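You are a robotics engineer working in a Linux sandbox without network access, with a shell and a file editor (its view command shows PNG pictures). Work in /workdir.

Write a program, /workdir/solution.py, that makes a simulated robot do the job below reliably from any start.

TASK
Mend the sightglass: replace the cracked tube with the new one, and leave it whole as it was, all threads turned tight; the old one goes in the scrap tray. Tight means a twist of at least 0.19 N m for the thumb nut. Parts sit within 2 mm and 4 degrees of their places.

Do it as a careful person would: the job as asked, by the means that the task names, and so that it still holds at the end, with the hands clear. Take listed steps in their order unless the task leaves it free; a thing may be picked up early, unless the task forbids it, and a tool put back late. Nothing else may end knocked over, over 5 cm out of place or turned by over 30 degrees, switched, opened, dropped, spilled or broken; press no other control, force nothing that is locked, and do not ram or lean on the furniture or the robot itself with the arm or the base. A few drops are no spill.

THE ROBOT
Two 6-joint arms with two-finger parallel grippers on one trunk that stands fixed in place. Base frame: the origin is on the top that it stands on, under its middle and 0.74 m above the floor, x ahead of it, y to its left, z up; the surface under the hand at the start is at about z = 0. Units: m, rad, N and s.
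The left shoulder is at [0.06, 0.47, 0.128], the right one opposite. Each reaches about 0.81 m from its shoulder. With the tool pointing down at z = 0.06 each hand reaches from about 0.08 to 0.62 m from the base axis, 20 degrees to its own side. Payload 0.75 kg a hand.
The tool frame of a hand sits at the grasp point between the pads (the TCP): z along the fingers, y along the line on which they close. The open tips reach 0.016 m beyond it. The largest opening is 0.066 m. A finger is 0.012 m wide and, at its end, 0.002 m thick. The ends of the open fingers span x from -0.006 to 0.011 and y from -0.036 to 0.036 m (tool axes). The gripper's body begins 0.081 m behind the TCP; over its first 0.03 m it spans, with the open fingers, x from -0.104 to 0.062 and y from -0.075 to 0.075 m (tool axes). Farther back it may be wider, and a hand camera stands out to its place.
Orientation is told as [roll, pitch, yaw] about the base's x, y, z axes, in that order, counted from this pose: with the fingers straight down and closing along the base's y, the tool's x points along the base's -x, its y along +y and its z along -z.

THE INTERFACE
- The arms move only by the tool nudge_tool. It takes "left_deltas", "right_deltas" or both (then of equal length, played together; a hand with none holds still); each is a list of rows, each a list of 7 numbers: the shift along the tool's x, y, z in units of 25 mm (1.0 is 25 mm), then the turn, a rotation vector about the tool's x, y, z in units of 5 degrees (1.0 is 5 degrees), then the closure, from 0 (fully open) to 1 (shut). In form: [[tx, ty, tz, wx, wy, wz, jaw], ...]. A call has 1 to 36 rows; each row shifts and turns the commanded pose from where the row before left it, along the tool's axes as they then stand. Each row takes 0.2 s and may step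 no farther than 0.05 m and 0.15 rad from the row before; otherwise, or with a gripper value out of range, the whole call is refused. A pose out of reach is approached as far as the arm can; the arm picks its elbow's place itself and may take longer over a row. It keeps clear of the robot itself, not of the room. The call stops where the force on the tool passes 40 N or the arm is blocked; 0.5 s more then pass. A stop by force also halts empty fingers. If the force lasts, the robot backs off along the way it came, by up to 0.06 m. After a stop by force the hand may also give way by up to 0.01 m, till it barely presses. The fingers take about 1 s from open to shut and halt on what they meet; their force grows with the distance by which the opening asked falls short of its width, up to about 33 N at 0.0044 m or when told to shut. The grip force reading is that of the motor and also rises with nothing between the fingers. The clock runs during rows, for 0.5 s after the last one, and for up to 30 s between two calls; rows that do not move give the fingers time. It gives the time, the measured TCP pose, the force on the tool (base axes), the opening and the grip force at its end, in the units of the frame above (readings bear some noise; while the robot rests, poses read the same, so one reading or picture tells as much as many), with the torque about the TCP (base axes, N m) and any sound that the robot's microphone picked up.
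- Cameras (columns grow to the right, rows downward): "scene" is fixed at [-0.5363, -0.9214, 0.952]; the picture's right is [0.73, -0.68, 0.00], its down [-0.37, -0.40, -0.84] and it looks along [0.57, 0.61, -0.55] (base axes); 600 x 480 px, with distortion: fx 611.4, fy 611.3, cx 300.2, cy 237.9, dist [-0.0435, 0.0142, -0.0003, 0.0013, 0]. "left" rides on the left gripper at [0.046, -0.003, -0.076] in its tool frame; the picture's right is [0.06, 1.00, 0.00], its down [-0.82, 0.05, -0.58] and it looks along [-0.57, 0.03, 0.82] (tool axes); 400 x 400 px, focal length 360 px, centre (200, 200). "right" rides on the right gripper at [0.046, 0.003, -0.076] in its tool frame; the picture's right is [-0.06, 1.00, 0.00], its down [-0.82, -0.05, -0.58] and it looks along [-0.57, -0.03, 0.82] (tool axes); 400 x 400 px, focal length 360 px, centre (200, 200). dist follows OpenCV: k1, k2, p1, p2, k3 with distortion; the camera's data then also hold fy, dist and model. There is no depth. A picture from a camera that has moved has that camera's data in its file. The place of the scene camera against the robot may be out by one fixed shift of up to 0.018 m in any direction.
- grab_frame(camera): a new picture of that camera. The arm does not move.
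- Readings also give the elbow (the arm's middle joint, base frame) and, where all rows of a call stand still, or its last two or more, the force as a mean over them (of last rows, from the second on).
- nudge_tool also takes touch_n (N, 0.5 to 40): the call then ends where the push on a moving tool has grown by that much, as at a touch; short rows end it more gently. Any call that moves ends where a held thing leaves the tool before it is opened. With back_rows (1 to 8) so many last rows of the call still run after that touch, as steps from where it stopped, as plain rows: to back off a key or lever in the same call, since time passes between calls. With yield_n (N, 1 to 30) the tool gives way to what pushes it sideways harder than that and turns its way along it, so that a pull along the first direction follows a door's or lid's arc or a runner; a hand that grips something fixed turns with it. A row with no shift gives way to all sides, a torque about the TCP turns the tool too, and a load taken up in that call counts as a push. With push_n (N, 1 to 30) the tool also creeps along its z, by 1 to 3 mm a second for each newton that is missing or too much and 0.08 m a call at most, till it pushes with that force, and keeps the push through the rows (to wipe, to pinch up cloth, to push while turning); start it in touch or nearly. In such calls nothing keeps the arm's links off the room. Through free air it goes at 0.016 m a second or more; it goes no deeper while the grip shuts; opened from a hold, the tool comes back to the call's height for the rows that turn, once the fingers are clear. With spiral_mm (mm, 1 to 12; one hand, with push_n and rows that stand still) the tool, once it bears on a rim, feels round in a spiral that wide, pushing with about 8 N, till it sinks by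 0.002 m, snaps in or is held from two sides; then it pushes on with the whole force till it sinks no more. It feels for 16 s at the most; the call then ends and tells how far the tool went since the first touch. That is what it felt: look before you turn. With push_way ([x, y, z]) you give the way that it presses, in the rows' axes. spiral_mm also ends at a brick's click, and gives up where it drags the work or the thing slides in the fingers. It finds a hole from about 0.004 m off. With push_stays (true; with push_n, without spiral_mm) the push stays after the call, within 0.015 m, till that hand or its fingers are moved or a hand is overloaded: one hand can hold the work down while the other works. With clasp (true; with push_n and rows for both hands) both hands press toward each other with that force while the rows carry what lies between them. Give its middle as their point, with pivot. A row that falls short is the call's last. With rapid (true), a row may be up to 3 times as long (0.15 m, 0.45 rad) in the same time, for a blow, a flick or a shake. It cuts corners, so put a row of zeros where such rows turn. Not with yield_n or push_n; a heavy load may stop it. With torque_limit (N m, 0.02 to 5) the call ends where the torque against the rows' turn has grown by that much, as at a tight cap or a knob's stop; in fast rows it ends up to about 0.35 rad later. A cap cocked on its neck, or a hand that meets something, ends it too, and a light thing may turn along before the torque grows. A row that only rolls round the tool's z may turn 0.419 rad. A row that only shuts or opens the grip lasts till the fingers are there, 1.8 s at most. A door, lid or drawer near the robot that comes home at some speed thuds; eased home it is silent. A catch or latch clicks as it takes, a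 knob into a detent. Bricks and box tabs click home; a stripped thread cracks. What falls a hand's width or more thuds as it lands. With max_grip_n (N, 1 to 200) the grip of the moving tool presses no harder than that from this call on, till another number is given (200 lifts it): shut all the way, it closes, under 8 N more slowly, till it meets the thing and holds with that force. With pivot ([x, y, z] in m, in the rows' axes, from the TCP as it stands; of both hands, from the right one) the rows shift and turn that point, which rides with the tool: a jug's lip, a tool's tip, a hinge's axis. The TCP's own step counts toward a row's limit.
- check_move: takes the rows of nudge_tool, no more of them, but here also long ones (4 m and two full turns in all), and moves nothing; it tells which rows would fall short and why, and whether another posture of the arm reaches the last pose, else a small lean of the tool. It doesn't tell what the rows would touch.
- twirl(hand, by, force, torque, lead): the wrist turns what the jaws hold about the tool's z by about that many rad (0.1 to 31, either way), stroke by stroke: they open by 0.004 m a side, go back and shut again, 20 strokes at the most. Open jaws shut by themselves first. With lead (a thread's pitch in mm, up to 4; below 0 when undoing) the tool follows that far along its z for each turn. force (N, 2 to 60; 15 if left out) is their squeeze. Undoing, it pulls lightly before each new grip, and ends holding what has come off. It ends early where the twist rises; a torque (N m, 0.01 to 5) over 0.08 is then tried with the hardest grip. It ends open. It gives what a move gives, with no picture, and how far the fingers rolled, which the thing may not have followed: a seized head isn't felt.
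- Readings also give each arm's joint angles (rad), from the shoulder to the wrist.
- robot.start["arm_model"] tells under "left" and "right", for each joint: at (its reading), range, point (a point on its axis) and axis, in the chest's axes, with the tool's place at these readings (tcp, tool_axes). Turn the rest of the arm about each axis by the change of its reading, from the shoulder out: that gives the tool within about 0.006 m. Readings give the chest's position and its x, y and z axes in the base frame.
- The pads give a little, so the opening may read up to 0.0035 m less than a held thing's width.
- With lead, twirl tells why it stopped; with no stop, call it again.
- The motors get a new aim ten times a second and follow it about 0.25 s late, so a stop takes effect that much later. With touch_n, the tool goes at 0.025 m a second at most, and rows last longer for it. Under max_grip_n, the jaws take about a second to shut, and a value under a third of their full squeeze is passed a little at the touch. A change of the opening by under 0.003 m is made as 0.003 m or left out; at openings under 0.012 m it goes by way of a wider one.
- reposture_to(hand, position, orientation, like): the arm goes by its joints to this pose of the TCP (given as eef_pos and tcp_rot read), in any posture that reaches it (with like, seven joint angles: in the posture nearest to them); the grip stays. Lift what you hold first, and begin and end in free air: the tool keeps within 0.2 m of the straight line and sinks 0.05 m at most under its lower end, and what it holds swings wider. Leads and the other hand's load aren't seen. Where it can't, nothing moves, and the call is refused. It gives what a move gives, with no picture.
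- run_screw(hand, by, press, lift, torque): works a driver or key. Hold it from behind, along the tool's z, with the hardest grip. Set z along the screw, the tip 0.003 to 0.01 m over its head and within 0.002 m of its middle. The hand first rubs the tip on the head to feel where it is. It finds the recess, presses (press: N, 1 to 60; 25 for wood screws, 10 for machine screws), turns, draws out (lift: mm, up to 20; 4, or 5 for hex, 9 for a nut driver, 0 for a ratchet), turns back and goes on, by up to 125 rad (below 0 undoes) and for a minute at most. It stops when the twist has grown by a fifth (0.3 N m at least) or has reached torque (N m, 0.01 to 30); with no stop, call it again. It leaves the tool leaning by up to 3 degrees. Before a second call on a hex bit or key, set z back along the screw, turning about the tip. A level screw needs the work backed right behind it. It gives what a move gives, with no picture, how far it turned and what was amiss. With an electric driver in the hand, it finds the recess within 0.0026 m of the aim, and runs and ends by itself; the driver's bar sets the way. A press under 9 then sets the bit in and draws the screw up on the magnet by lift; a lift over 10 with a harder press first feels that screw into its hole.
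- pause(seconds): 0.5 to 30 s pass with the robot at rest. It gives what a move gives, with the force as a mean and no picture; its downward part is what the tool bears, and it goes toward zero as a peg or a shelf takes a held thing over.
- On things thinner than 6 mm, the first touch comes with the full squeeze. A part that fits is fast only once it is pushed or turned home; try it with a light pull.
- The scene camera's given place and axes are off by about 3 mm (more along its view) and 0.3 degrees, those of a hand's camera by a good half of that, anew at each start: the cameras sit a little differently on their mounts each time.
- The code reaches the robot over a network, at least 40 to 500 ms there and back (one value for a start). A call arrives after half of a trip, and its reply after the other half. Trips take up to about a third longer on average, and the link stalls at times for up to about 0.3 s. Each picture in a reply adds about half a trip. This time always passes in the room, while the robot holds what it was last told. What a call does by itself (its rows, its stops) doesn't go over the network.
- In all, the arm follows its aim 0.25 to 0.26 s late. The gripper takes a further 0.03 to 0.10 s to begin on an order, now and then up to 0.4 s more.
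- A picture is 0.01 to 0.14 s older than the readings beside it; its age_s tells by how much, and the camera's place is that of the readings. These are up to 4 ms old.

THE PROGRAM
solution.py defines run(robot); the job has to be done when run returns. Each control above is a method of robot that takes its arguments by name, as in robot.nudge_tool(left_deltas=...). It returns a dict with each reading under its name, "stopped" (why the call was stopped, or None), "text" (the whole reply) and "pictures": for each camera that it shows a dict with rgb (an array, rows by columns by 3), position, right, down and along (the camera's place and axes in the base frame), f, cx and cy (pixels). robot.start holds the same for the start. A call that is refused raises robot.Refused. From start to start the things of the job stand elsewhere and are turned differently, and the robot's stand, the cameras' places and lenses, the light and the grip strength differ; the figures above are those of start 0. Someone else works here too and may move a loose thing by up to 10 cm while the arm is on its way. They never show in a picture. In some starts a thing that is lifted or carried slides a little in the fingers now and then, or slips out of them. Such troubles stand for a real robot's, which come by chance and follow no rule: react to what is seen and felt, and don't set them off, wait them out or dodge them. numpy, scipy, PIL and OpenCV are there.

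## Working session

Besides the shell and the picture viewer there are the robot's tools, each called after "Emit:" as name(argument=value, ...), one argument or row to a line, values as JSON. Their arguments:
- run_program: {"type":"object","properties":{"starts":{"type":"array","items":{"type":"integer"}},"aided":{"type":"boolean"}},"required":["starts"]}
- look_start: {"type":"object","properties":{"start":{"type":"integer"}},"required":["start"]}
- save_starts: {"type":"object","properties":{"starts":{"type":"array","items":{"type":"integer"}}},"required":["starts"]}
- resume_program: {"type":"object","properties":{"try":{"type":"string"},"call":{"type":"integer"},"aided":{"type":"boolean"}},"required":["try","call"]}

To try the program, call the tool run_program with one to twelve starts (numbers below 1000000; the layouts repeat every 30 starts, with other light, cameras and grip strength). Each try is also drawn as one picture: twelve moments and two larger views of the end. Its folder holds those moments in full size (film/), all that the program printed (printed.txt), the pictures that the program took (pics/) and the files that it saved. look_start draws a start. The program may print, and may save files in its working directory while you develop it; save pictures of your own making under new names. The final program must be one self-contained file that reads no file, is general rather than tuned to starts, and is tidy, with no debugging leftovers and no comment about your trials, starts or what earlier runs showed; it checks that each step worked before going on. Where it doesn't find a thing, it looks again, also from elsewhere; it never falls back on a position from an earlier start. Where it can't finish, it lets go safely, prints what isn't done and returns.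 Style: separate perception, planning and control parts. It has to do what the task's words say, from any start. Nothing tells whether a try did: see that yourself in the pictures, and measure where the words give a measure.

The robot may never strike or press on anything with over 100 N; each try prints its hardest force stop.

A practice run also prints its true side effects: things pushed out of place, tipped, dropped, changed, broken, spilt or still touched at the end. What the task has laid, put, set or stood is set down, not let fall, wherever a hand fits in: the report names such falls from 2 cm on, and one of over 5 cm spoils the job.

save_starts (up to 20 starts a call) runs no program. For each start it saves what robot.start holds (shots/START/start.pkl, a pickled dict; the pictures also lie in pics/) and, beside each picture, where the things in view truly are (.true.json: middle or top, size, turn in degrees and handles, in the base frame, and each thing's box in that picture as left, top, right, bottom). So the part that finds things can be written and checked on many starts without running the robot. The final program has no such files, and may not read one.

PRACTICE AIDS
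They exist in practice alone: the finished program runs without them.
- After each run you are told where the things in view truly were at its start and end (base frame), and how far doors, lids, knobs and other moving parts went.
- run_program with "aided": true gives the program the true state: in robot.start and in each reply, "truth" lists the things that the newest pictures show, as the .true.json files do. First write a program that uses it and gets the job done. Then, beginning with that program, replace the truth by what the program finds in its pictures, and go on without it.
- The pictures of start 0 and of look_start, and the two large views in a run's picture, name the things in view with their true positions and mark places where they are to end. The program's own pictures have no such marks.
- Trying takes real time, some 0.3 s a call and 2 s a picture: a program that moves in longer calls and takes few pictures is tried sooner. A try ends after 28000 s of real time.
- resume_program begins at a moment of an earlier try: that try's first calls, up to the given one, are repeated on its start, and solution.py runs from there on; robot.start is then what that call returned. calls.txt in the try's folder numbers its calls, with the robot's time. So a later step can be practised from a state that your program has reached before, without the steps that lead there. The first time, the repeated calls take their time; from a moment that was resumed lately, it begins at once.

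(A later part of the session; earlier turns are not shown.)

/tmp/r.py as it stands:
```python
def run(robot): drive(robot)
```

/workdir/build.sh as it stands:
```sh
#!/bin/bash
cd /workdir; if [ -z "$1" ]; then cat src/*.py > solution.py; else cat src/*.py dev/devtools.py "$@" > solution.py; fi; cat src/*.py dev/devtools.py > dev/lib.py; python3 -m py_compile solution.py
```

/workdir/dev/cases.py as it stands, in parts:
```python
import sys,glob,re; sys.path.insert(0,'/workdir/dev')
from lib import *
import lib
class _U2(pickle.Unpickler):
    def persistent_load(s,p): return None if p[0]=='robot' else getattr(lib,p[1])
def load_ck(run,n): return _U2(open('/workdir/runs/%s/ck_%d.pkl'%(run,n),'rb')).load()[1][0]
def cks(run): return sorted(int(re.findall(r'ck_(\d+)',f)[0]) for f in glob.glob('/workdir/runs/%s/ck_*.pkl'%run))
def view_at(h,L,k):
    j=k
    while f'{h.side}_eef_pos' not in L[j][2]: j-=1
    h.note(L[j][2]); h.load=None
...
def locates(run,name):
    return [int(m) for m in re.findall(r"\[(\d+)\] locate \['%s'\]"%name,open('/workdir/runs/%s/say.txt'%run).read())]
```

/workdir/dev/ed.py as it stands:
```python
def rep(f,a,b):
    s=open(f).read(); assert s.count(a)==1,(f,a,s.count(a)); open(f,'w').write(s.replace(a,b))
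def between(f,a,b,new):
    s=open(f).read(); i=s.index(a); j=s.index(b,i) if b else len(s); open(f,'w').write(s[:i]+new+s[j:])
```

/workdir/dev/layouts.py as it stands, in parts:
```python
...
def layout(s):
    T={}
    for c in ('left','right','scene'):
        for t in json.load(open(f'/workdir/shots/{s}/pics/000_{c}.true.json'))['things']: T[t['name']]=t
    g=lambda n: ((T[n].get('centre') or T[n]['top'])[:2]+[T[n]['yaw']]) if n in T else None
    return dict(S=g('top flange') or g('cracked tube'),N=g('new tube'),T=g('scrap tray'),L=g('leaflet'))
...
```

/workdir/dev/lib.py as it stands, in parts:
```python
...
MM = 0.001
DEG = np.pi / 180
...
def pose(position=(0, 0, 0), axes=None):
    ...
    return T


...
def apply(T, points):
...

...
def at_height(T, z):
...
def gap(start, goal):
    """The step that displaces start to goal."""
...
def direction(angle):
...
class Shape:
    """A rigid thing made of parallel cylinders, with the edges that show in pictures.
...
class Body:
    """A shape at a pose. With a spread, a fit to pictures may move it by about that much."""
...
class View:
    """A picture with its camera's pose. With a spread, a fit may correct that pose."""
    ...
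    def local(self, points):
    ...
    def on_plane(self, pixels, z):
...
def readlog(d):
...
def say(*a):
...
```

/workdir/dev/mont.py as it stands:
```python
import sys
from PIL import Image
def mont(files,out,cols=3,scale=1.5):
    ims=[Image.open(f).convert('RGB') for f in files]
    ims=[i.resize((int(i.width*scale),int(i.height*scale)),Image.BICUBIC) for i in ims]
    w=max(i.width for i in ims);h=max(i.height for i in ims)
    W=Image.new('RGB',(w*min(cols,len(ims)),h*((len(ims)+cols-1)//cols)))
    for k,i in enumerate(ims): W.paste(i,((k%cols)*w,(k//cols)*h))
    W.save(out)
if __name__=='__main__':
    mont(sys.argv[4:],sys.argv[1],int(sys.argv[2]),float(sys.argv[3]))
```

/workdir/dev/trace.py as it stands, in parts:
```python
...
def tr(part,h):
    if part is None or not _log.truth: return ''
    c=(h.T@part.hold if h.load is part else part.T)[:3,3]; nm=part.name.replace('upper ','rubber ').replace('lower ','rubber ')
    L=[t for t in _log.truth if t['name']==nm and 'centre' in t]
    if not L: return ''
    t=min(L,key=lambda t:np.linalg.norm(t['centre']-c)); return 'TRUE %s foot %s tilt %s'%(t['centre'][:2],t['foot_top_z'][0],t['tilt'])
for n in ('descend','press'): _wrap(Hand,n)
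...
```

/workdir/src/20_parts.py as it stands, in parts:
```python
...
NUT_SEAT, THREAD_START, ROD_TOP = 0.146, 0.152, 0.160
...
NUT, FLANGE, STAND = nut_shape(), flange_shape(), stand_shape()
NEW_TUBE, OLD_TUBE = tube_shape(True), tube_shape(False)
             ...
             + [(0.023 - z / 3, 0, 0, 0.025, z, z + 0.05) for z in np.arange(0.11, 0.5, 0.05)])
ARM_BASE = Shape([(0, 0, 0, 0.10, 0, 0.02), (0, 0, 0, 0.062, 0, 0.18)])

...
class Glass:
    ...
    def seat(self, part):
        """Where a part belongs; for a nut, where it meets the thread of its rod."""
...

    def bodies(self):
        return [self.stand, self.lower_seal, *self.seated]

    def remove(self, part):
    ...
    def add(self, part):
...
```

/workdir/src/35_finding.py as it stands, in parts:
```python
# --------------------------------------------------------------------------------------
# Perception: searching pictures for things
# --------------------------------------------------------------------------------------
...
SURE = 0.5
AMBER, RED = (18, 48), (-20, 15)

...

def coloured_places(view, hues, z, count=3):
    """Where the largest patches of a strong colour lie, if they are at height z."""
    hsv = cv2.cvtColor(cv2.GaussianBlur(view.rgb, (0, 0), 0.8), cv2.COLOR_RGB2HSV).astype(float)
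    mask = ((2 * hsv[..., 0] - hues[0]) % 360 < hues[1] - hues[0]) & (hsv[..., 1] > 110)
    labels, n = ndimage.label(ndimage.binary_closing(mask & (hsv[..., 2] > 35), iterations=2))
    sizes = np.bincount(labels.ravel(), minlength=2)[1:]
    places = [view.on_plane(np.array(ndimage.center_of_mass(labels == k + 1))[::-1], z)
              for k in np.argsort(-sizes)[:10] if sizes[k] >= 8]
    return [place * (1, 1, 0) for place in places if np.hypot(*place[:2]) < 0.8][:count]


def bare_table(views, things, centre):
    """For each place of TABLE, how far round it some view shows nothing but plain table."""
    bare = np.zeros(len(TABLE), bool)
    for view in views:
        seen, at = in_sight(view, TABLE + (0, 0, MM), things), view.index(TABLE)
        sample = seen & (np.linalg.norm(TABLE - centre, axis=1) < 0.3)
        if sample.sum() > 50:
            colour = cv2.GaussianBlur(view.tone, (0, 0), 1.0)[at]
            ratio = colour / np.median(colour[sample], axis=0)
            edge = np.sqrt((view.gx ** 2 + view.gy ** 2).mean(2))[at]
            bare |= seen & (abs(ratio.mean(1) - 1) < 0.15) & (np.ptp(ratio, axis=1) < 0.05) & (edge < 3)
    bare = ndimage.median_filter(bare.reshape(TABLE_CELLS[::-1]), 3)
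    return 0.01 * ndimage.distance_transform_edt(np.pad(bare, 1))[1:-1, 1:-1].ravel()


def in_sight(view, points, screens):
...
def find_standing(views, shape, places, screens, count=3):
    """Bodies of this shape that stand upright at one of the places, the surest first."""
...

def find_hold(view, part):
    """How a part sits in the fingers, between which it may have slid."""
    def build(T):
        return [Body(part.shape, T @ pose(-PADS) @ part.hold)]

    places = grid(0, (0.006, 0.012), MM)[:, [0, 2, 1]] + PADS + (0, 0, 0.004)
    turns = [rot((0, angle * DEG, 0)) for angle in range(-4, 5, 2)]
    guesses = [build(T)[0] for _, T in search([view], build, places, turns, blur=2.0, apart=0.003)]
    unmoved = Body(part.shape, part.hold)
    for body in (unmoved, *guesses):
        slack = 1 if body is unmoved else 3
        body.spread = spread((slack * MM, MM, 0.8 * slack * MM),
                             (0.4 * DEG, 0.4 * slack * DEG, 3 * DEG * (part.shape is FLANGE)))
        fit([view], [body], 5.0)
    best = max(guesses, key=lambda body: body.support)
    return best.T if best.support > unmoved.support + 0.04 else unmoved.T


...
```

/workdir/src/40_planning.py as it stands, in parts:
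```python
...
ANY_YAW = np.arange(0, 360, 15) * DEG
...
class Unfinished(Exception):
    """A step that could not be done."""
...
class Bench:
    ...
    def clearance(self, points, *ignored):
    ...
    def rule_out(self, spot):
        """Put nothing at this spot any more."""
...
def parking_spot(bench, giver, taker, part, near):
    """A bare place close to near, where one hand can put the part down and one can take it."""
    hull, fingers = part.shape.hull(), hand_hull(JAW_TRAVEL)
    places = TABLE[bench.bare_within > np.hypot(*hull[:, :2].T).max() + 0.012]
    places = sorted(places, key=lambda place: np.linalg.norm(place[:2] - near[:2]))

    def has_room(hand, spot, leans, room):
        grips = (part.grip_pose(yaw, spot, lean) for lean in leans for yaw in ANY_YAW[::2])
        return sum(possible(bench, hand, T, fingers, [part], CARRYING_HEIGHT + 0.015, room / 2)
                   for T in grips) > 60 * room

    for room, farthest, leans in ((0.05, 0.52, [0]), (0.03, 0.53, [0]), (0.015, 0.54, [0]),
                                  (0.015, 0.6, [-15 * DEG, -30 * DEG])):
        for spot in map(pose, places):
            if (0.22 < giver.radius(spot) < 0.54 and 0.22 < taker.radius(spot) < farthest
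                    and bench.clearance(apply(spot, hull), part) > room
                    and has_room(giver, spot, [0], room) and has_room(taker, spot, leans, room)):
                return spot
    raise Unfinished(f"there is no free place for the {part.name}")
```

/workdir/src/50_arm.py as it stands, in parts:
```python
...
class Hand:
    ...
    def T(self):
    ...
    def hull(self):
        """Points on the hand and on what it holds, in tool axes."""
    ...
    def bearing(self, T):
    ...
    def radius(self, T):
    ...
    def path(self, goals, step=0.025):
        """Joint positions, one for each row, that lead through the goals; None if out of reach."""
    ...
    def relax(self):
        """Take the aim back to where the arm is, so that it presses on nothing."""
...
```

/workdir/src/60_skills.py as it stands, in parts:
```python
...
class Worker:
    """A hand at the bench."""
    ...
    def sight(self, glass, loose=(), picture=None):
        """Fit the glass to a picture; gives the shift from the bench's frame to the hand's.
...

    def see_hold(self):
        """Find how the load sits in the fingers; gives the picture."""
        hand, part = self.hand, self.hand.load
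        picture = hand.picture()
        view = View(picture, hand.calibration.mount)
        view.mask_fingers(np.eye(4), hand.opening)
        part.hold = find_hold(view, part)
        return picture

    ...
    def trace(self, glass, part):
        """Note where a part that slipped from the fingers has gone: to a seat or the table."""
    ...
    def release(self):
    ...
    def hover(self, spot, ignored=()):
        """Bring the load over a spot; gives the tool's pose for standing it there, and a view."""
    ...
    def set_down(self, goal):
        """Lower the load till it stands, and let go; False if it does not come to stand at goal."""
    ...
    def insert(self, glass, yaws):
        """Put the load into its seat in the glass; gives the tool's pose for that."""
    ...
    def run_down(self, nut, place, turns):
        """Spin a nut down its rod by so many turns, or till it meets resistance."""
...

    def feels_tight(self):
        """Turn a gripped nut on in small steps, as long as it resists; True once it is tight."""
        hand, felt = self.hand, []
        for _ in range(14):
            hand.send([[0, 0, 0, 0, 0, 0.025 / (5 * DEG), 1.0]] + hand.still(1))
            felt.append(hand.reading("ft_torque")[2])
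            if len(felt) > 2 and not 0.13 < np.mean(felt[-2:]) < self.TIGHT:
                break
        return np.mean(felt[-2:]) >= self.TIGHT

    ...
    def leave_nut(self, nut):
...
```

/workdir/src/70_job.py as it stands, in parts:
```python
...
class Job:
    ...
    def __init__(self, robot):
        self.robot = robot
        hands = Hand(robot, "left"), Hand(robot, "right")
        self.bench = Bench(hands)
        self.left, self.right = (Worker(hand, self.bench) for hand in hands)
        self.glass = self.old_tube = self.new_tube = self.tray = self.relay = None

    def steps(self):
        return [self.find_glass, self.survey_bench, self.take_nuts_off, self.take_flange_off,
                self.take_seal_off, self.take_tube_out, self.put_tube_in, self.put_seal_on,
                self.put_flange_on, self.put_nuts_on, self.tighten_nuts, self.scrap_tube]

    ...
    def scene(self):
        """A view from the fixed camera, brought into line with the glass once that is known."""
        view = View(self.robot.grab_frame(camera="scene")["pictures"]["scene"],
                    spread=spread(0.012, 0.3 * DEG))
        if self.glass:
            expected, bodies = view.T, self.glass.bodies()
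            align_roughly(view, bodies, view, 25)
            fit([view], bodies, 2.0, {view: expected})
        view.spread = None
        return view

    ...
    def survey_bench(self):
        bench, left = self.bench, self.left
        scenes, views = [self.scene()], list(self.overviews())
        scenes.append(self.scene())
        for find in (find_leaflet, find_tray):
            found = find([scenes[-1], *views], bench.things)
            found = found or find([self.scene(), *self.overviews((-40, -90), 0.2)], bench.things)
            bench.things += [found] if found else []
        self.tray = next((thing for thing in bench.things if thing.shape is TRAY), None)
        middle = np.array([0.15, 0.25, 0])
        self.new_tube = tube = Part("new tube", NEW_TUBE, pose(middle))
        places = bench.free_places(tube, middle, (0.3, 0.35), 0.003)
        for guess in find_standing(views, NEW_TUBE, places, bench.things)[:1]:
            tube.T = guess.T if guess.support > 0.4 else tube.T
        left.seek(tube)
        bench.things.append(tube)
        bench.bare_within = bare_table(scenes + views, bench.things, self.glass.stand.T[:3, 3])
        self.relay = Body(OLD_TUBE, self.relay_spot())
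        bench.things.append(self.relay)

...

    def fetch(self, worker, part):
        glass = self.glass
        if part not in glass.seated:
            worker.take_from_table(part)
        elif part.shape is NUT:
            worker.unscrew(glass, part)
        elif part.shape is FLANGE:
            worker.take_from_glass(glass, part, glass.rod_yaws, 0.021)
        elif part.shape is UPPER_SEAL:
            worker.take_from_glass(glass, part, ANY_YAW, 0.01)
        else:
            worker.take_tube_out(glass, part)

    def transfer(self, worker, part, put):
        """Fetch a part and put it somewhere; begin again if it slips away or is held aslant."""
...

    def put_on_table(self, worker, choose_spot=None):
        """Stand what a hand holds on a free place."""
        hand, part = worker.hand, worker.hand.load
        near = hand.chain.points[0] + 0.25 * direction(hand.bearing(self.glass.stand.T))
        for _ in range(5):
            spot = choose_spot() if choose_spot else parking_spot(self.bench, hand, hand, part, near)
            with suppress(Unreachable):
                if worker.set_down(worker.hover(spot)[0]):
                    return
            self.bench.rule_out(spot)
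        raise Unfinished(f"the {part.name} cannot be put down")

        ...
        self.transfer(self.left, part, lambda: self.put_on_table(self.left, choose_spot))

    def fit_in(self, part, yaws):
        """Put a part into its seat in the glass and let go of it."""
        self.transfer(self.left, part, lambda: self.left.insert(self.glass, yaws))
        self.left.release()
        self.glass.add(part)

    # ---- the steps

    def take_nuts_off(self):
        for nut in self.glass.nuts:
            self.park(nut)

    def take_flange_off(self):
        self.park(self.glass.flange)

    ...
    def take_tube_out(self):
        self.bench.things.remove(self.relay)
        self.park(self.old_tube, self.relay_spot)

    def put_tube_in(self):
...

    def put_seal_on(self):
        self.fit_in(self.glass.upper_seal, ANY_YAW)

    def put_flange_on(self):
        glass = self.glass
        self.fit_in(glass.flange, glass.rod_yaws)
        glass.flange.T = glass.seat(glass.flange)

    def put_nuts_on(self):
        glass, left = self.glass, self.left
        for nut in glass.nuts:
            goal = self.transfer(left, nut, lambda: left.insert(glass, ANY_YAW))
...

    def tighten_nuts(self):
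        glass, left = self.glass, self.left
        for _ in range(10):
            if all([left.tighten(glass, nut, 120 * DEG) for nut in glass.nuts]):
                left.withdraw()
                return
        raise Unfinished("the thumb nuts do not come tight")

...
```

View /tmp/m.png

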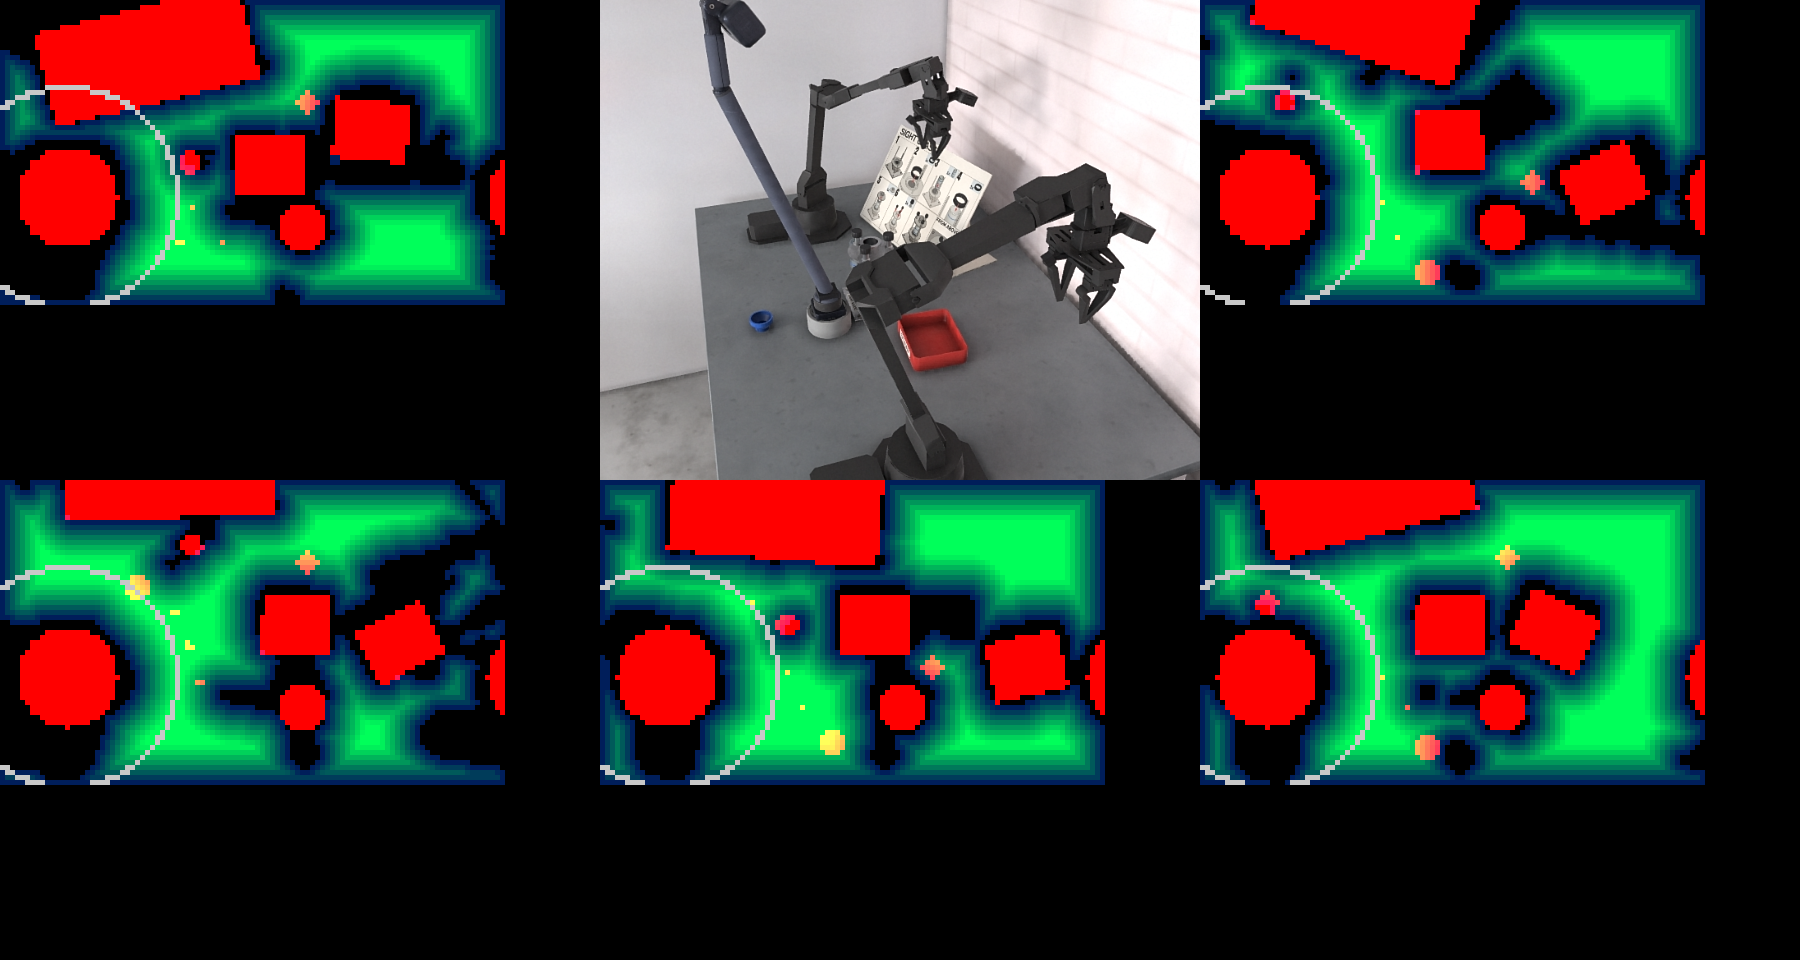

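```bash
cd /workdir; python3 - <<'E'
import sys; sys.path.insert(0,'dev')
from cases import *
names=set(); ims=[]
for s in range(30):
    f=glob.glob('shots/%d/pics/*scene*.true.json'%s)[0]; J=json.load(open(f)); J=J if isinstance(J,list) else J.get('things',J)
    im=cv2.imread(f.replace('.true.json','.png'))[...,::-1]
    for t in J:
        names.add(t['name'])
        if 'bell' in t['name']:
            l,tp,r,b=[int(v) for v in t['box']]; c=im[tp:b,l:r]; hsv=cv2.cvtColor(c,cv2.COLOR_RGB2HSV).reshape(-1,3); k=hsv[:,1]>np.percentile(hsv[:,1],50)
            print(s,t['centre'][:2],t.get('size'),np.median(hsv[k],axis=0)*(2,1,1),end=' | ')
print(names)
from collections import defaultdict
D=defaultdict(list)
for d in glob.glob('runs/04[5-7]*'):
    S=open(d+'/say.txt').read()
    for m in re.finditer(r"((?:\[\d+\]   fit find_standing.*\n)+)\[(\d+)\] locate \['(.*?)'\] (\w+)",S):
        v=sorted([float(x) for x in re.findall(r'b:([\d.]+)/',m[1])][-3:])[::-1]
        if m[4]=='True': D[m[3],'best'].append(v[0]); D[m[3],'second'].append(v[1] if len(v)>1 else 0)
        else: D[m[3],'none'].append(v[0])
for k in sorted(D): print(k,len(D[k]),np.percentile(D[k],[0,5,25,50,95,100]))
E
python3 dev/mont.py /tmp/m.jpg 4 0.8 runs/047_start105/fits/0369_069.jpg runs/047_start105/fits/0381_072.jpg runs/047_start105/fits/0385_075.jpg runs/047_start106/fits/0053_*
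```

```text
{'top flange', 'thumb nut', 'scrap tray', 'cracked tube', 'rubber seal', 'new tube', 'leaflet'}
('cracked tube', 'best') 20 [0.8  0.81 0.82 0.83 0.85 0.85]
('cracked tube', 'second') 20 [0.27 0.29 0.46 0.51 0.59 0.59]
('new tube', 'best') 48 [0.61 0.63 0.68 0.69 0.73 0.74]
('new tube', 'none') 16 [0.13 0.14 0.17 0.23 0.41 0.68]
('new tube', 'second') 48 [0.13 0.14 0.2  0.25 0.33 0.37]
('thumb nut', 'best') 80 [0.5  0.52 0.64 0.68 0.7  0.72]
('thumb nut', 'none') 11 [0.44 0.45 0.46 0.47 0.49 0.5 ]
('thumb nut', 'second') 80 [0.05 0.07 0.14 0.2  0.39 0.43]
('top flange', 'best') 22 [0.13 0.16 0.2  0.22 0.29 0.34]
('top flange', 'second') 22 [0.1  0.11 0.17 0.2  0.29 0.3 ]
('upper seal', 'best') 32 [0.55 0.56 0.71 0.76 0.8  0.81]
('upper seal', 'second') 32 [0.08 0.12 0.21 0.28 0.57 0.63]
```

View /tmp/m.jpg

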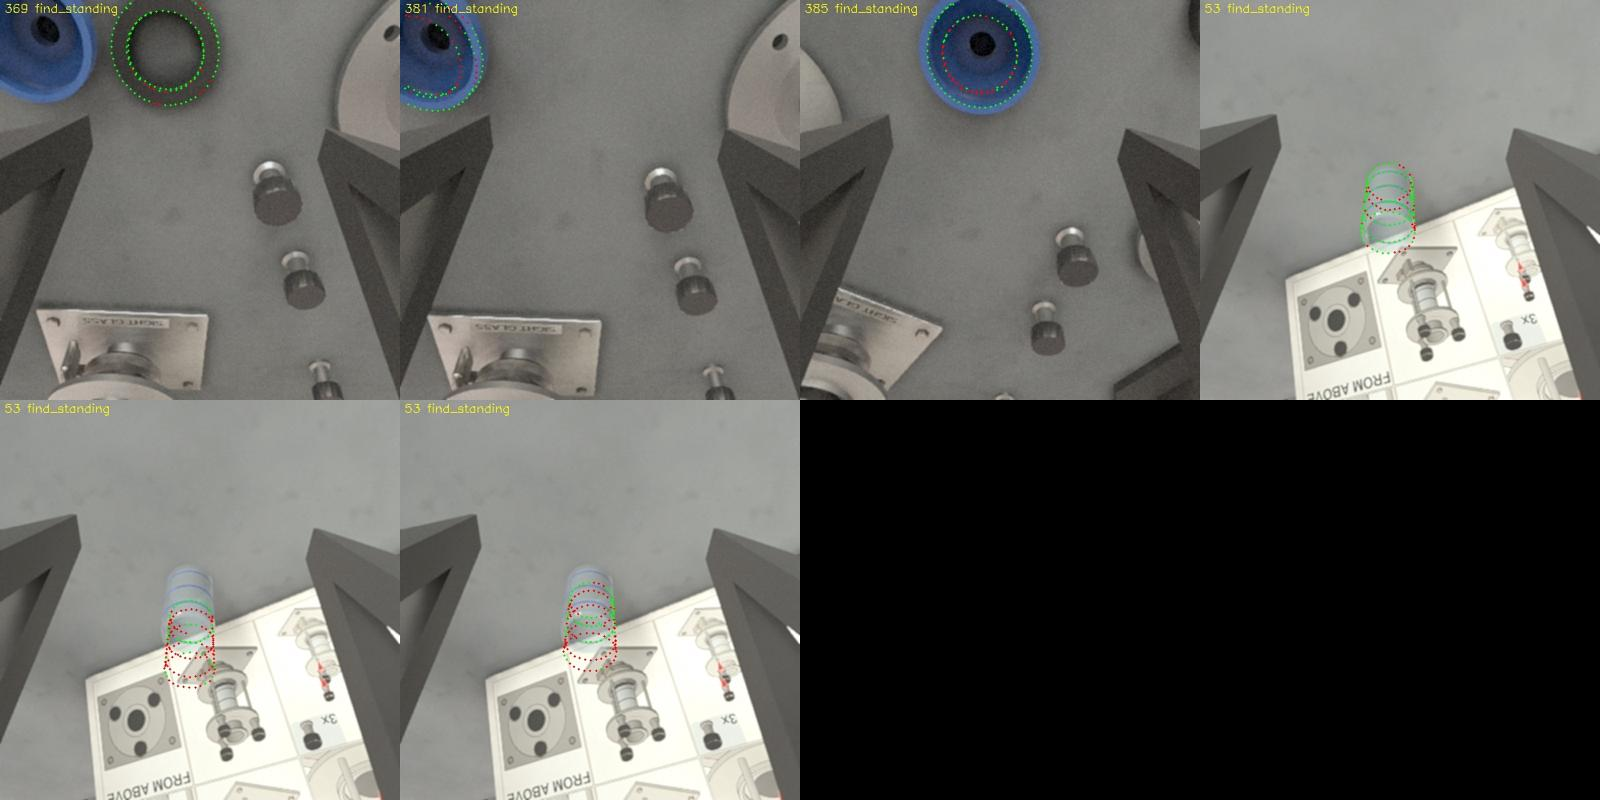

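```bash
cd /workdir; python3 - <<'E'
import sys,re; sys.path.insert(0,'dev')
from ed import *
f='src/20_parts.py'
rep(f,'''ARM_BASE = ''','''BELL = Shape([(0, 0, 0, 0.032, 0, 0.032)])
ARM_BASE = ''')
f='src/35_finding.py'
rep(f,'AMBER, RED = (18, 48), (-20, 15)','AMBER, RED, BLUE = (18, 48), (-20, 15), (200, 240)')
between(f,'def coloured_places','def bare_table','''def coloured_places(view, hues, z, count=3, width=0.0):
    """Where the largest patches of a strong colour, and of some width, lie at height z."""
    hsv = cv2.cvtColor(cv2.GaussianBlur(view.rgb, (0, 0), 0.8), cv2.COLOR_RGB2HSV).astype(float)
    mask = ((2 * hsv[..., 0] - hues[0]) % 360 < hues[1] - hues[0]) & (hsv[..., 1] > 110)
    labels, _ = ndimage.label(ndimage.binary_closing(mask & (hsv[..., 2] > 35), iterations=2))
    sizes, places = np.bincount(labels.ravel(), minlength=2)[1:], []
    for k in np.argsort(-sizes)[:10]:
        if sizes[k] >= 8:
            place = view.on_plane(np.array(ndimage.center_of_mass(labels == k + 1))[::-1], z)
            across = np.sqrt(sizes[k]) * view.local(place)[2] / view.focal[0]
            if np.hypot(*place[:2]) < 0.8 and across > width:
                places.append(place * (1, 1, 0))
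    return places[:count]


''')
rep(f,'''def find_hold(''','''def find_bell(views, screens):
    """The blue bell, which is no part of the job but is about the size of a seal; or None."""
    for view in views:
        for place in coloured_places(view, BLUE, 0.018, width=0.035):
            if in_sight(view, place[None] + (0, 0, 0.018), screens):
                return Body(BELL, pose(place))
    return None


def find_hold(''')
f='src/40_planning.py'
rep(f,'''    for room, farthest, leans in ((0.05, 0.52, [0]), (0.03, 0.53, [0]), (0.015, 0.54, [0]),
                                  (0.015, 0.6, [-15 * DEG, -30 * DEG])):
        for spot in map(pose, places):
            if (0.22 < giver.radius(spot) < 0.54 and 0.22 < taker.radius(spot) < farthest
''','''    for room, nearest, farthest, leans in ((0.05, 0.22, 0.52, [0]), (0.03, 0.21, 0.53, [0]),
                                           (0.015, 0.18, 0.54, [0]),
                                           (0.015, 0.18, 0.6, [-15 * DEG, -30 * DEG])):
        for spot in map(pose, places):
            if (nearest < giver.radius(spot) < 0.54 and nearest < taker.radius(spot) < farthest
''')
f='src/70_job.py'
rep(f,'''        self.glass = self.old_tube = self.new_tube = self.tray = self.relay = None
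''','''        self.glass = self.old_tube = self.new_tube = self.tray = None
        self.spots = {}
''')
rep(f,'''[self.find_glass, self.survey_bench, self.take_nuts_off, self.take_flange_off,
                self.take_seal_off, self.take_tube_out, self.put_tube_in, self.put_seal_on,
                self.put_flange_on, self.put_nuts_on, self.tighten_nuts, self.scrap_tube]''','''[self.find_glass, self.survey_bench, self.take_nuts_off, self.take_flange_off,
                self.take_seal_off, self.take_tube_out, self.put_tube_in, self.put_seal_on,
                self.put_flange_on, self.put_nuts_on, self.tighten_nuts, self.scrap_tube]''')
between(f,"        self.relay = Body(OLD_TUBE","    def fetch",'''        self.plan_parking()

    # ---- moving parts

    def free_spot(self, hand, part):
        """A place on the table for a part; the right hand has to reach the old tube there."""
        stand = self.glass.stand
        if part is self.old_tube:
            return parking_spot(self.bench, hand, self.right.hand, part, (self.tray or stand).T[:3, 3])
        near = hand.chain.points[0] + 0.25 * direction(hand.bearing(stand.T))
        return parking_spot(self.bench, hand, hand, part, near)

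    def plan_parking(self):
        """Choose places for the parts that come off, the most demanding first."""
        glass, things = self.glass, self.bench.things
        for part in (glass.tube, glass.flange, glass.upper_seal, *glass.nuts):
            self.spots[part] = self.free_spot(self.left.hand, part)
            things.append(Body(part.shape, self.spots[part]))
        del things[-len(self.spots):]

''')
rep(f,'''        self.tray = next((thing''','''        bell = find_bell([*views, *scenes], bench.things)
        bench.things += [bell] if bell else []
        self.tray = next((thing''')
between(f,'    def put_on_table','    def fit_in','''    def put_on_table(self, worker):
        """Stand what a hand holds on its planned place, or else on any that is free."""
        bench, part = self.bench, worker.hand.load
        spot = self.spots.pop(part, None)
        for _ in range(5):
            if spot is None or bench.clearance(apply(spot, part.shape.hull()), part) < 0.012:
                spot = self.free_spot(worker.hand, part)
            with suppress(Unreachable):
                if worker.set_down(worker.hover(spot)[0]):
                    return
            bench.rule_out(spot)
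            spot = None
        raise Unfinished(f"the {part.name} cannot be put down")

    def park(self, part):
        """Take a part out of the glass and stand it on the table."""
        self.transfer(self.left, part, lambda: self.put_on_table(self.left))

''')
rep(f,'''        self.bench.things.remove(self.relay)
        self.park(self.old_tube, self.relay_spot)
''','''        self.park(self.old_tube)
''')
E
./build.sh dev/trace.py /tmp/r.py; cat > dev/relay.py <<'E'
import sys; sys.path.insert(0,'/workdir/dev')
from cases import *
seen=set(); ims=[]
for d in sorted(glob.glob('runs/04[0-9]*'))[::-1]:
    run=d[5:]; c=cks(run); lay=int(run.split('start')[1])%30
    if len(c)<2 or lay in seen: continue
    try: job=load_ck(run,c[1])
    except Exception as e: continue
    if getattr(job,'relay',None) is None: continue
    seen.add(lay); L=readlog(d)
    for h in (job.left.hand,job.right.hand): h.chain.swing_sense,h.chain.roll_sense=np.sign(h.chain.axes[[0,5],2])
    job.bench.things.remove(job.relay); t=time.time(); job.spots={}
    ks=[k for k in range(c[0],c[1]+1) if L[k][0]=='grab_frame']
    h=job.left.hand; q=h.q; views=[view_at(h,L,k) for k in ks if 'left' in L[k][2]['pictures']][:3]+[View(L[k][2]['pictures']['scene']) for k in ks if 'scene' in L[k][2]['pictures']]
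    bell=find_bell(views,job.bench.things); tb=[t['centre'][:2] for _,_,r in L for t in r.get('truth',[]) if 'bell' in t['name']][:1]
    which=[i for i,v in enumerate(views) if find_bell([v],job.bench.things)]
    if bell: job.bench.things.append(bell)
    try: job.plan_parking(); print(lay,'bell',bell and bell.T[:2,3],tb,which,*[s[:2,3] for s in job.spots.values()],'%.1fs'%(time.time()-t))
    except Exception as e: print(lay,repr(e),job.spots.values())
E
python3 dev/relay.py
```

```text
29 bell [-0.11  0.08] [[-0.1, 0.09]] [1, 3, 4] [ 0.3  -0.01] [0.18 0.28] [0.04 0.25] [-0.02  0.18] [-0.05  0.25] [-0.11  0.2 ] 1.7s
28 bell [-0.11  0.09] [[-0.1, 0.09]] [1, 3, 4] [ 0.18 -0.05] [0.   0.24] [0.27 0.33] [-0.1  0.3] [-0.11  0.2 ] [0.28 0.42] 2.2s
27 bell [-0.05  0.08] [[-0.05, 0.09]] [1, 3, 4] [ 0.16 -0.06] [0.06 0.24] [0.26 0.37] [0.18 0.27] [-0.05  0.2 ] [-0.06  0.28] 2.4s
26 bell [-0.15  0.03] [[-0.15, 0.04]] [1, 3, 4] [ 0.25 -0.01] [0.   0.24] [-0.09  0.14] [-0.1  0.3] [-0.13  0.22] [0.17 0.28] 1.8s
25 bell [-0.05  0.09] [[-0.05, 0.09]] [1, 3, 4] [ 0.09 -0.05] [0.05 0.24] [0.19 0.29] [0.27 0.4 ] [-0.06  0.28] [-0.07  0.2 ] 2.4s
24 bell [-0.1   0.03] [[-0.1, 0.04]] [1, 3, 4] [ 0.28 -0.02] [0.12 0.24] [0.25 0.23] [0.01 0.2 ] [0.23 0.32] [-0.04  0.26] 1.3s
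10 bell [-0.11  0.03] [[-0.1, 0.04]] [1, 3, 4] [ 0.08 -0.06] [0.03 0.23] [-0.07  0.14] [0.21 0.3 ] [-0.07  0.29] [-0.12  0.23] 1.6s
6 bell [-0.14  0.08] [[-0.15, 0.09]] [1, 3, 4] [ 0.15 -0.06] [-0.02  0.26] [0.24 0.3 ] [-0.1   0.17] [0.27 0.39] [-0.12  0.32] 3.7s
4 bell [-0.1   0.09] [[-0.1, 0.09]] [1, 3, 4] [ 0.13 -0.06] [0.19 0.29] [0.01 0.21] [-0.06  0.27] [-0.08  0.19] [-0.11  0.33] 2.0s
16 bell [-0.1  -0.01] [[-0.1, -0.01]] [1, 3, 4] [ 0.29 -0.01] [0.12 0.23] [-0.01  0.23] [0.22 0.17] [0.22 0.29] [-0.04  0.14] 1.4s
15 bell [-0.1   0.09] [[-0.1, 0.09]] [1, 3, 4] [ 0.09 -0.06] [0.19 0.29] [0.04 0.25] [-0.01  0.17] [-0.05  0.24] [-0.1  0.3] 1.6s
9 bell [-0.11  0.08] [[-0.1, 0.09]] [1, 3, 4] [ 0.15 -0.06] [0.01 0.25] [-0.11  0.2 ] [0.25 0.35] [-0.1   0.29] [0.35 0.04] 2.7s
8 bell [-0.11  0.08] [[-0.1, 0.09]] [1, 3, 4] [ 0.16 -0.05] [0.19 0.29] [0.04 0.25] [-0.02  0.18] [-0.05  0.25] [0.31 0.29] 1.5s
7 bell [-0.1   0.08] [[-0.1, 0.09]] [1, 3, 4] [ 0.26 -0.03] [0.2  0.29] [0.02 0.23] [-0.05  0.17] [-0.06  0.27] [0.27 0.39] 2.0s
5 bell [-0.1   0.09] [[-0.1, 0.09]] [1, 3, 4] [ 0.3  -0.01] [0.19 0.29] [0.04 0.25] [-0.03  0.19] [-0.05  0.27] [0.27 0.38] 2.1s
3 bell [-0.09  0.08] [[-0.1, 0.09]] [1, 3, 4] [ 0.16 -0.06] [0.19 0.29] [0.02 0.21] [-0.05  0.27] [0.27 0.38] [-0.07  0.19] 2.0s
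1 bell [-0.05  0.08] [[-0.05, 0.09]] [1, 3, 4] [ 0.14 -0.06] [0.06 0.24] [0.28 0.42] [0.18 0.28] [-0.05  0.2 ] [-0.06  0.28] 1.9s
0 bell [-0.06  0.08] [[-0.05, 0.09]] [1, 3, 4] [ 0.13 -0.06] [0.05 0.24] [0.25 0.35] [0.17 0.27] [0.34 0.32] [-0.06  0.28] 1.7s
18 bell [-0.15  0.08] [[-0.15, 0.09]] [1] [ 0.15 -0.04] [-0.05  0.22] [-0.12  0.33] [0.18 0.27] [0.12 0.26] [0.22 0.23] 2.8s
17 bell [-0.11  0.08] [[-0.1, 0.09]] [1] [ 0.19 -0.05] [0.01 0.25] [-0.11  0.2 ] [-0.1   0.29] [0.12 0.25] [0.02 0.15] 3.3s
```

```bash
cd /workdir; cat > dev/tight.py <<'E'
import sys; sys.path.insert(0,'/workdir/dev')
from cases import *
for run in sys.argv[1:]:
    L=readlog('runs/'+run); c=cks(run); S=open('runs/%s/say.txt'%run).read()
    ends=[int(x) for x in re.findall(r'\[(\d+)\] tighten ',S)]; a=c[9]; print(run)
    for i,b in enumerate(ends):
        tz=[]; y0=None
        for k in range(a+1,b+1):
            n,arg,r=L[k]
            if n=='nudge_tool' and r['left_grasp_force']>5:
                rows=np.array(arg['left_deltas']); tz.append(('%.2f'%r['left_ft_torque'][2]).lstrip('0') if abs(rows[:,5].sum())<.4 else '[%d:%.2f]'%(rows[:,5].sum()*5,r['left_ft_torque'][2])); g=r['left_grasp_force']; p=np.array(r['left_eef_pos'])
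                t=[t for t in r.get('truth',[]) if 'nut' in t['name']]
                if t: t=min(t,key=lambda t:np.linalg.norm(np.array(t['centre'][:2])-p[:2])); y0=t['yaw'] if y0 is None else y0; y1=t['yaw']
        print(' ',i%3,'g%.0f'%g,y0,'->',y1 if y0 is not None else '',' '.join(tz)); a=b
E
python3 dev/tight.py 047_start147 047_start149 047_start106 | cut -c1-190
```

```text
047_start147
  0 g34 96.0 -> -23.0 .00 .07 .09 .11 [115:0.11] -0.09
  1 g33 150.0 -> 149.0 .00 .38 .56 .46 .07
  2 g33 123.0 -> 4.0 .01 .03 .02 .07 [115:0.01] -0.04
  0 g33 -23.0 -> -142.0 -0.01 .07 .10 .07 [116:0.20] -0.12
  1 g33 150.0 -> 149.0 -0.06 .34 .38 .49 .14
  2 g33 3.0 -> -116.0 -0.02 .12 .02 .01 [116:0.15] -0.05
  0 g33 -142.0 -> 178.0 .01 .21 .17 .16 .14 .17 .23 .16 .14 .22 .20 .13 .16 .19 .19 [100:-0.26] .06 .20 .36 .63 .17
  1 g33 150.0 -> 149.0 .00 .35 .54 .57 .13
  2 g33 -116.0 -> 124.0 -0.04 .12 .13 .10 [116:0.30] -0.08
  0 g33 178.0 -> 178.0 .03 .23 .53 .50 .04
  1 g33 149.0 -> 149.0 -0.03 .24 .52 .54 .18
  2 g33 124.0 -> 72.0 .01 .23 .21 .27 .24 .24 .24 .31 .30 .32 .28 .31 .33 .35 .32 [101:0.39] .10
  0 g33 178.0 -> 178.0 .03 .41 .52 .47 .13
  1 g33 149.0 -> 149.0 -0.02 .18 .55 .61 .30
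  2 g33 72.0 -> 72.0 -0.01 .19 .51 .57 .12
047_start149
  0 g33 132.0 -> 12.0 .03 .06 .04 -0.01 [116:0.08] -0.10
  1 g33 141.0 -> 23.0 -0.01 .04 .10 .06 [116:0.07] -0.02
  2 g33 157.0 -> 37.0 .00 .00 .00 .02 [116:0.02] -0.09
  0 g33 12.0 -> -64.0 -0.02 .09 .10 .13 [116:-0.33] -0.02 .34 .42 -0.02
  1 g33 23.0 -> -25.0 -0.03 .25 .08 .09 [116:-0.34] .02 .29 .39 .42 .00
  2 g33 37.0 -> -16.0 .04 .03 .07 .08 [115:-0.37] -0.03 .31 .41 .04
  0 g33 -64.0 -> -65.0 .09 .28 .55 .50 .15
  1 g33 -25.0 -> -27.0 .04 .32 .41 .51 .06
  2 g33 -16.0 -> -19.0 .05 .43 .41 .45 .03
047_start106
  0 g33 158.0 -> 39.0 .03 .06 .06 .08 [116:0.03] -0.06
  1 g33 149.0 -> 30.0 -0.04 .12 .04 .05 [116:0.06] -0.08
  2 g33 -26.0 -> -124.0 -0.01 .07 .04 .05 [116:-0.35] .12 .36 .34 .36 .41 .00
  0 g33 39.0 -> -80.0 .02 .04 .06 .07 [115:0.15] -0.09
  1 g33 27.0 -> -92.0 .01 .04 .03 .08 [116:0.09] -0.08
  2 g33 -124.0 -> -125.0 -0.06 .39 .45 .39 .03
  0 g33 -80.0 -> 169.0 -0.02 .15 .13 .12 [116:-0.26] .12 .28 .28 .49 .07
  1 g32 -92.0 -> 153.0 .04 .10 .13 .09 [116:-0.22] .12 .30 .36 .34 .39 -0.12
  2 g33 -125.0 -> -125.0 .05 .21 .26 .23 .33 .31 .48 -0.06
  0 g33 169.0 -> 169.0 .01 .26 .45 .43 .02
  1 g33 153.0 -> 146.0 .06 .23 .34 .35 .34 .35 .37 -0.08
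  2 g32 -125.0 -> -126.0 .02 .35 .36 .33 .40 .08
```

```bash
cd /workdir; cat > dev/nutz.py <<'E'
import sys; sys.path.insert(0,'/workdir/dev')
from cases import *
for run in sys.argv[1:]:
    L=readlog('runs/'+run); c=cks(run); print(run)
    N=[t for t in L[0][2]['truth'] if 'nut' in t['name']]
    for t0 in N:
        seq=[]
        for k in range(c[8],c[10]):
            for t in L[k][2].get('truth',[]):
                if 'nut' in t['name'] and np.linalg.norm(np.subtract(t['centre'],t0['centre'])[:2])<.002 and t['foot_top_z'][0]<.156:
                    e=(int(t['yaw']),round(t['centre'][2]*1e3),round(t['foot_top_z'][0]*1e3),round(t['foot_top_z'][1]*1e3))
                    if not seq or abs(seq[-1][0]-e[0])>12 or seq[-1][1:]!=e[1:]: seq.append(e)
        print('  ',' '.join('%d:%d/%d/%d'%(e[0],e[1]-160,e[2]-140,e[3]-180) for e in seq))
    print('  flange',[(t['centre'],t['tilt']) for k in (c[8],c[9],c[10]-3) for t in L[k][2].get('truth',[]) if 'flange' in t['name']])
E
python3 dev/nutz.py 047_start147 047_start149 047_start106; grep -a "run_down" runs/047_start147/say.txt | cut -c1-150
```

```text
047_start147
   -50:13/15/11 -50:12/14/10 -50:10/12/8 -15:9/11/7 21:8/10/6 56:7/9/5 93:6/8/4 129:5/7/3 165:4/6/2 96:4/6/2 -23:4/6/2 -142:4/6/2 -155:4/6/2 180:4/5/2 -180:4/5/2 179:4/5/2
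   2:12/13/10 2:11/13/9 2:10/12/8 38:9/11/7 74:8/10/6 109:7/9/5 145:6/8/4 -178:5/7/3 -143:5/7/3 150:4/6/2 150:4/6/3
   -23:12/14/11 -23:12/14/10 -23:10/12/8 13:9/11/7 48:8/10/6 84:7/9/5 121:6/8/4 157:5/7/3 -167:4/6/2 122:4/6/2 3:4/6/2 -116:4/6/2 125:3/5/1 112:3/5/1 72:3/5/1
  flange [([0.219, 0.109, 0.153], 1), ([0.219, 0.109, 0.153], 0), ([0.22, 0.11, 0.152], 1)]
047_start149
   -13:13/15/11 -13:12/14/10 -13:10/12/8 22:9/11/7 59:8/10/6 94:7/9/5 129:6/8/4 164:5/7/3 -160:4/6/2 131:4/6/2 12:4/6/2 -63:4/6/2
   -3:11/13/9 -3:11/13/10 -3:11/13/9 -3:10/12/8 32:9/11/7 69:8/10/6 103:7/9/5 138:6/8/4 174:5/7/3 -151:4/6/2 140:4/6/2 21:4/6/2 -23:4/6/2
   17:12/14/10 16:11/13/9 16:10/12/8 51:9/11/7 86:8/10/6 121:7/9/5 157:6/8/4 -167:5/7/3 -133:4/6/3 -133:4/6/2 156:4/6/2 36:4/6/2 -15:4/6/2
  flange [([0.17, 0.11, 0.152], 0), ([0.17, 0.11, 0.152], 0), ([0.17, 0.11, 0.152], 0)]
047_start106
   4:13/15/11 4:11/13/9 4:10/12/8 40:9/11/7 76:8/10/6 114:7/9/5 152:6/8/4 -173:5/7/3 -138:5/7/3 157:4/6/2 38:4/6/2 -80:4/6/2 172:3/5/1
   9:13/15/12 8:13/15/11 8:11/13/9 8:10/12/8 43:9/11/7 79:8/10/6 113:7/9/5 149:6/8/4 -174:5/7/3 -139:5/6/3 -139:5/7/3 150:4/6/2 29:4/6/2 -92:4/6/2 158:3/5/1
   -166:14/15/12 -166:13/15/11 -166:10/12/8 -131:9/11/7 -96:8/10/6 -61:8/10/6 -26:7/9/5 10:6/8/4 45:5/7/3 -25:5/7/3 -120:4/6/2 -125:4/6/3
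  flange [([0.169, 0.011, 0.152], 0), ([0.17, 0.011, 0.153], 0), ([0.17, 0.011, 0.152], 1)]
[487] run_down ['thumb nut'] 5.597716954171777 t788 p [261.57 105.19 189.54] yaw34  w24.5 Fz0 Tz0.04 TRUE [0.264, 0.11] foot 0.146 tilt 0
[540] run_down ['thumb nut'] 5.591892951253628 t884 p [195.62 143.54 189.14] yaw28  w24.5 Fz0 Tz-0.31 TRUE [0.198, 0.148] foot 0.146 tilt 0
[599] run_down ['thumb nut'] 5.597997479103875 t992 p [194.92  67.26 188.27] yaw20  w24.5 Fz0 Tz0.05 TRUE [0.198, 0.072] foot 0.146 tilt 0
```

```bash
cd /workdir; grep -ah "run_down" runs/04*/say.txt | awk '{printf "%.1f\n",$5}' | sort | uniq -c; python3 - <<'E'
import sys,re; sys.path.insert(0,'dev')
from ed import *
f='src/60_skills.py'
rep(f,'''    def see_hold(self):''','''    def sees_seated(self, glass, part):
        """Whether a picture shows the part where it belongs."""
        part.T = seat = glass.home(part)
        self.sight(glass, [part])
        miss = gap(seat, part.T)
        return part.support > 0.4 and np.linalg.norm(miss[:3]) < 3 * MM

    def see_hold(self):''')
rep(f,'''    def feels_tight(self):''','''    def screw_on(self, glass):
        """Set the held nut on its rod and spin it down to just above the flange."""
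        hand, nut = self.hand, self.hand.load
        place = at_height(self.insert(glass, ANY_YAW) @ nut.hold, self.NUT_GRIP)[:3, 3]
        hand.load = None
        hand.relax()
        self.run_down(nut, place, 5.6)
        self.leave_nut(nut)

    def feels_tight(self):''')
f='src/20_parts.py'
rep(f,'''    def bodies(self):''','''    def home(self, part):
        """Where a part is to end."""
        return at_height(self.seat(part), NUT_SEAT) if part.shape is NUT else self.seat(part)

    def bodies(self):''')
f='src/70_job.py'
between(f,'    def fit_in','    # ---- the steps','''    def fit_in(self, part, yaws=ANY_YAW):
        """Put a part where it belongs in the glass; if it does not sit there, take it out again."""
        glass, left = self.glass, self.left

        def put():
            if part.shape is NUT:
                left.screw_on(glass)
            else:
                left.insert(glass, yaws)
                left.release()

        for _ in range(3):
            self.transfer(left, part, put)
            glass.add(part)
            if left.sees_seated(glass, part):
                return
        raise Unfinished(f"the {part.name} does not sit right")

''')
between(f,'    def put_seal_on','    def tighten_nuts','''    def put_seal_on(self):
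        self.fit_in(self.glass.upper_seal)

    def put_flange_on(self):
        self.fit_in(self.glass.flange, self.glass.rod_yaws)

    def put_nuts_on(self):
        for nut in self.glass.nuts:
            self.fit_in(nut)

''')
open('dev/trace.py','a').write('''
_ss=Worker.sees_seated
def _sees(self,glass,part):
    r=_ss(self,glass,part); say('' if r else 'NOTE','seated',part.name,r,'%.2f'%part.support,gap(glass.home(part),part.T)*np.r_[[1e3]*3,[1/DEG]*3],tr(part,self.hand)); return r
Worker.sees_seated=_sees
''')
E
./build.sh dev/trace.py /tmp/r.py; grep -n "def trace" -A20 src/60_skills.py | head -5
```

```text
     30 5.4
     62 5.6
143:    def trace(self, glass, part):
144-        """Note where a part that slipped from the fingers has gone: to a seat or the table."""
145-        hand = self.hand
146-        lost = hand.T @ part.hold
147-        hand.grip(part.opening)
```

```bash
cd /workdir; python3 - <<'E'
import sys,re; sys.path.insert(0,'dev')
from ed import *
f='src/60_skills.py'
rep(f,'''        part.T = seat = glass.home(part)
        self.sight(glass, [part])
        miss = gap(seat, part.T)
        return part.support > 0.4 and np.linalg.norm(miss[:3]) < 3 * MM
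''','''        part.T = home = glass.home(part)
        self.sight(glass, [part])
        miss, part.T = gap(home, part.T), home
        return part.support > 0.4 and np.linalg.norm(miss[:3]) < 3 * MM
''')
rep('dev/trace.py',"gap(glass.home(part),part.T)*np.r_[[1e3]*3,[1/DEG]*3],tr(part","tr(part")
E
./build.sh dev/trace.py /tmp/r.py
```

```text
(no output)
```

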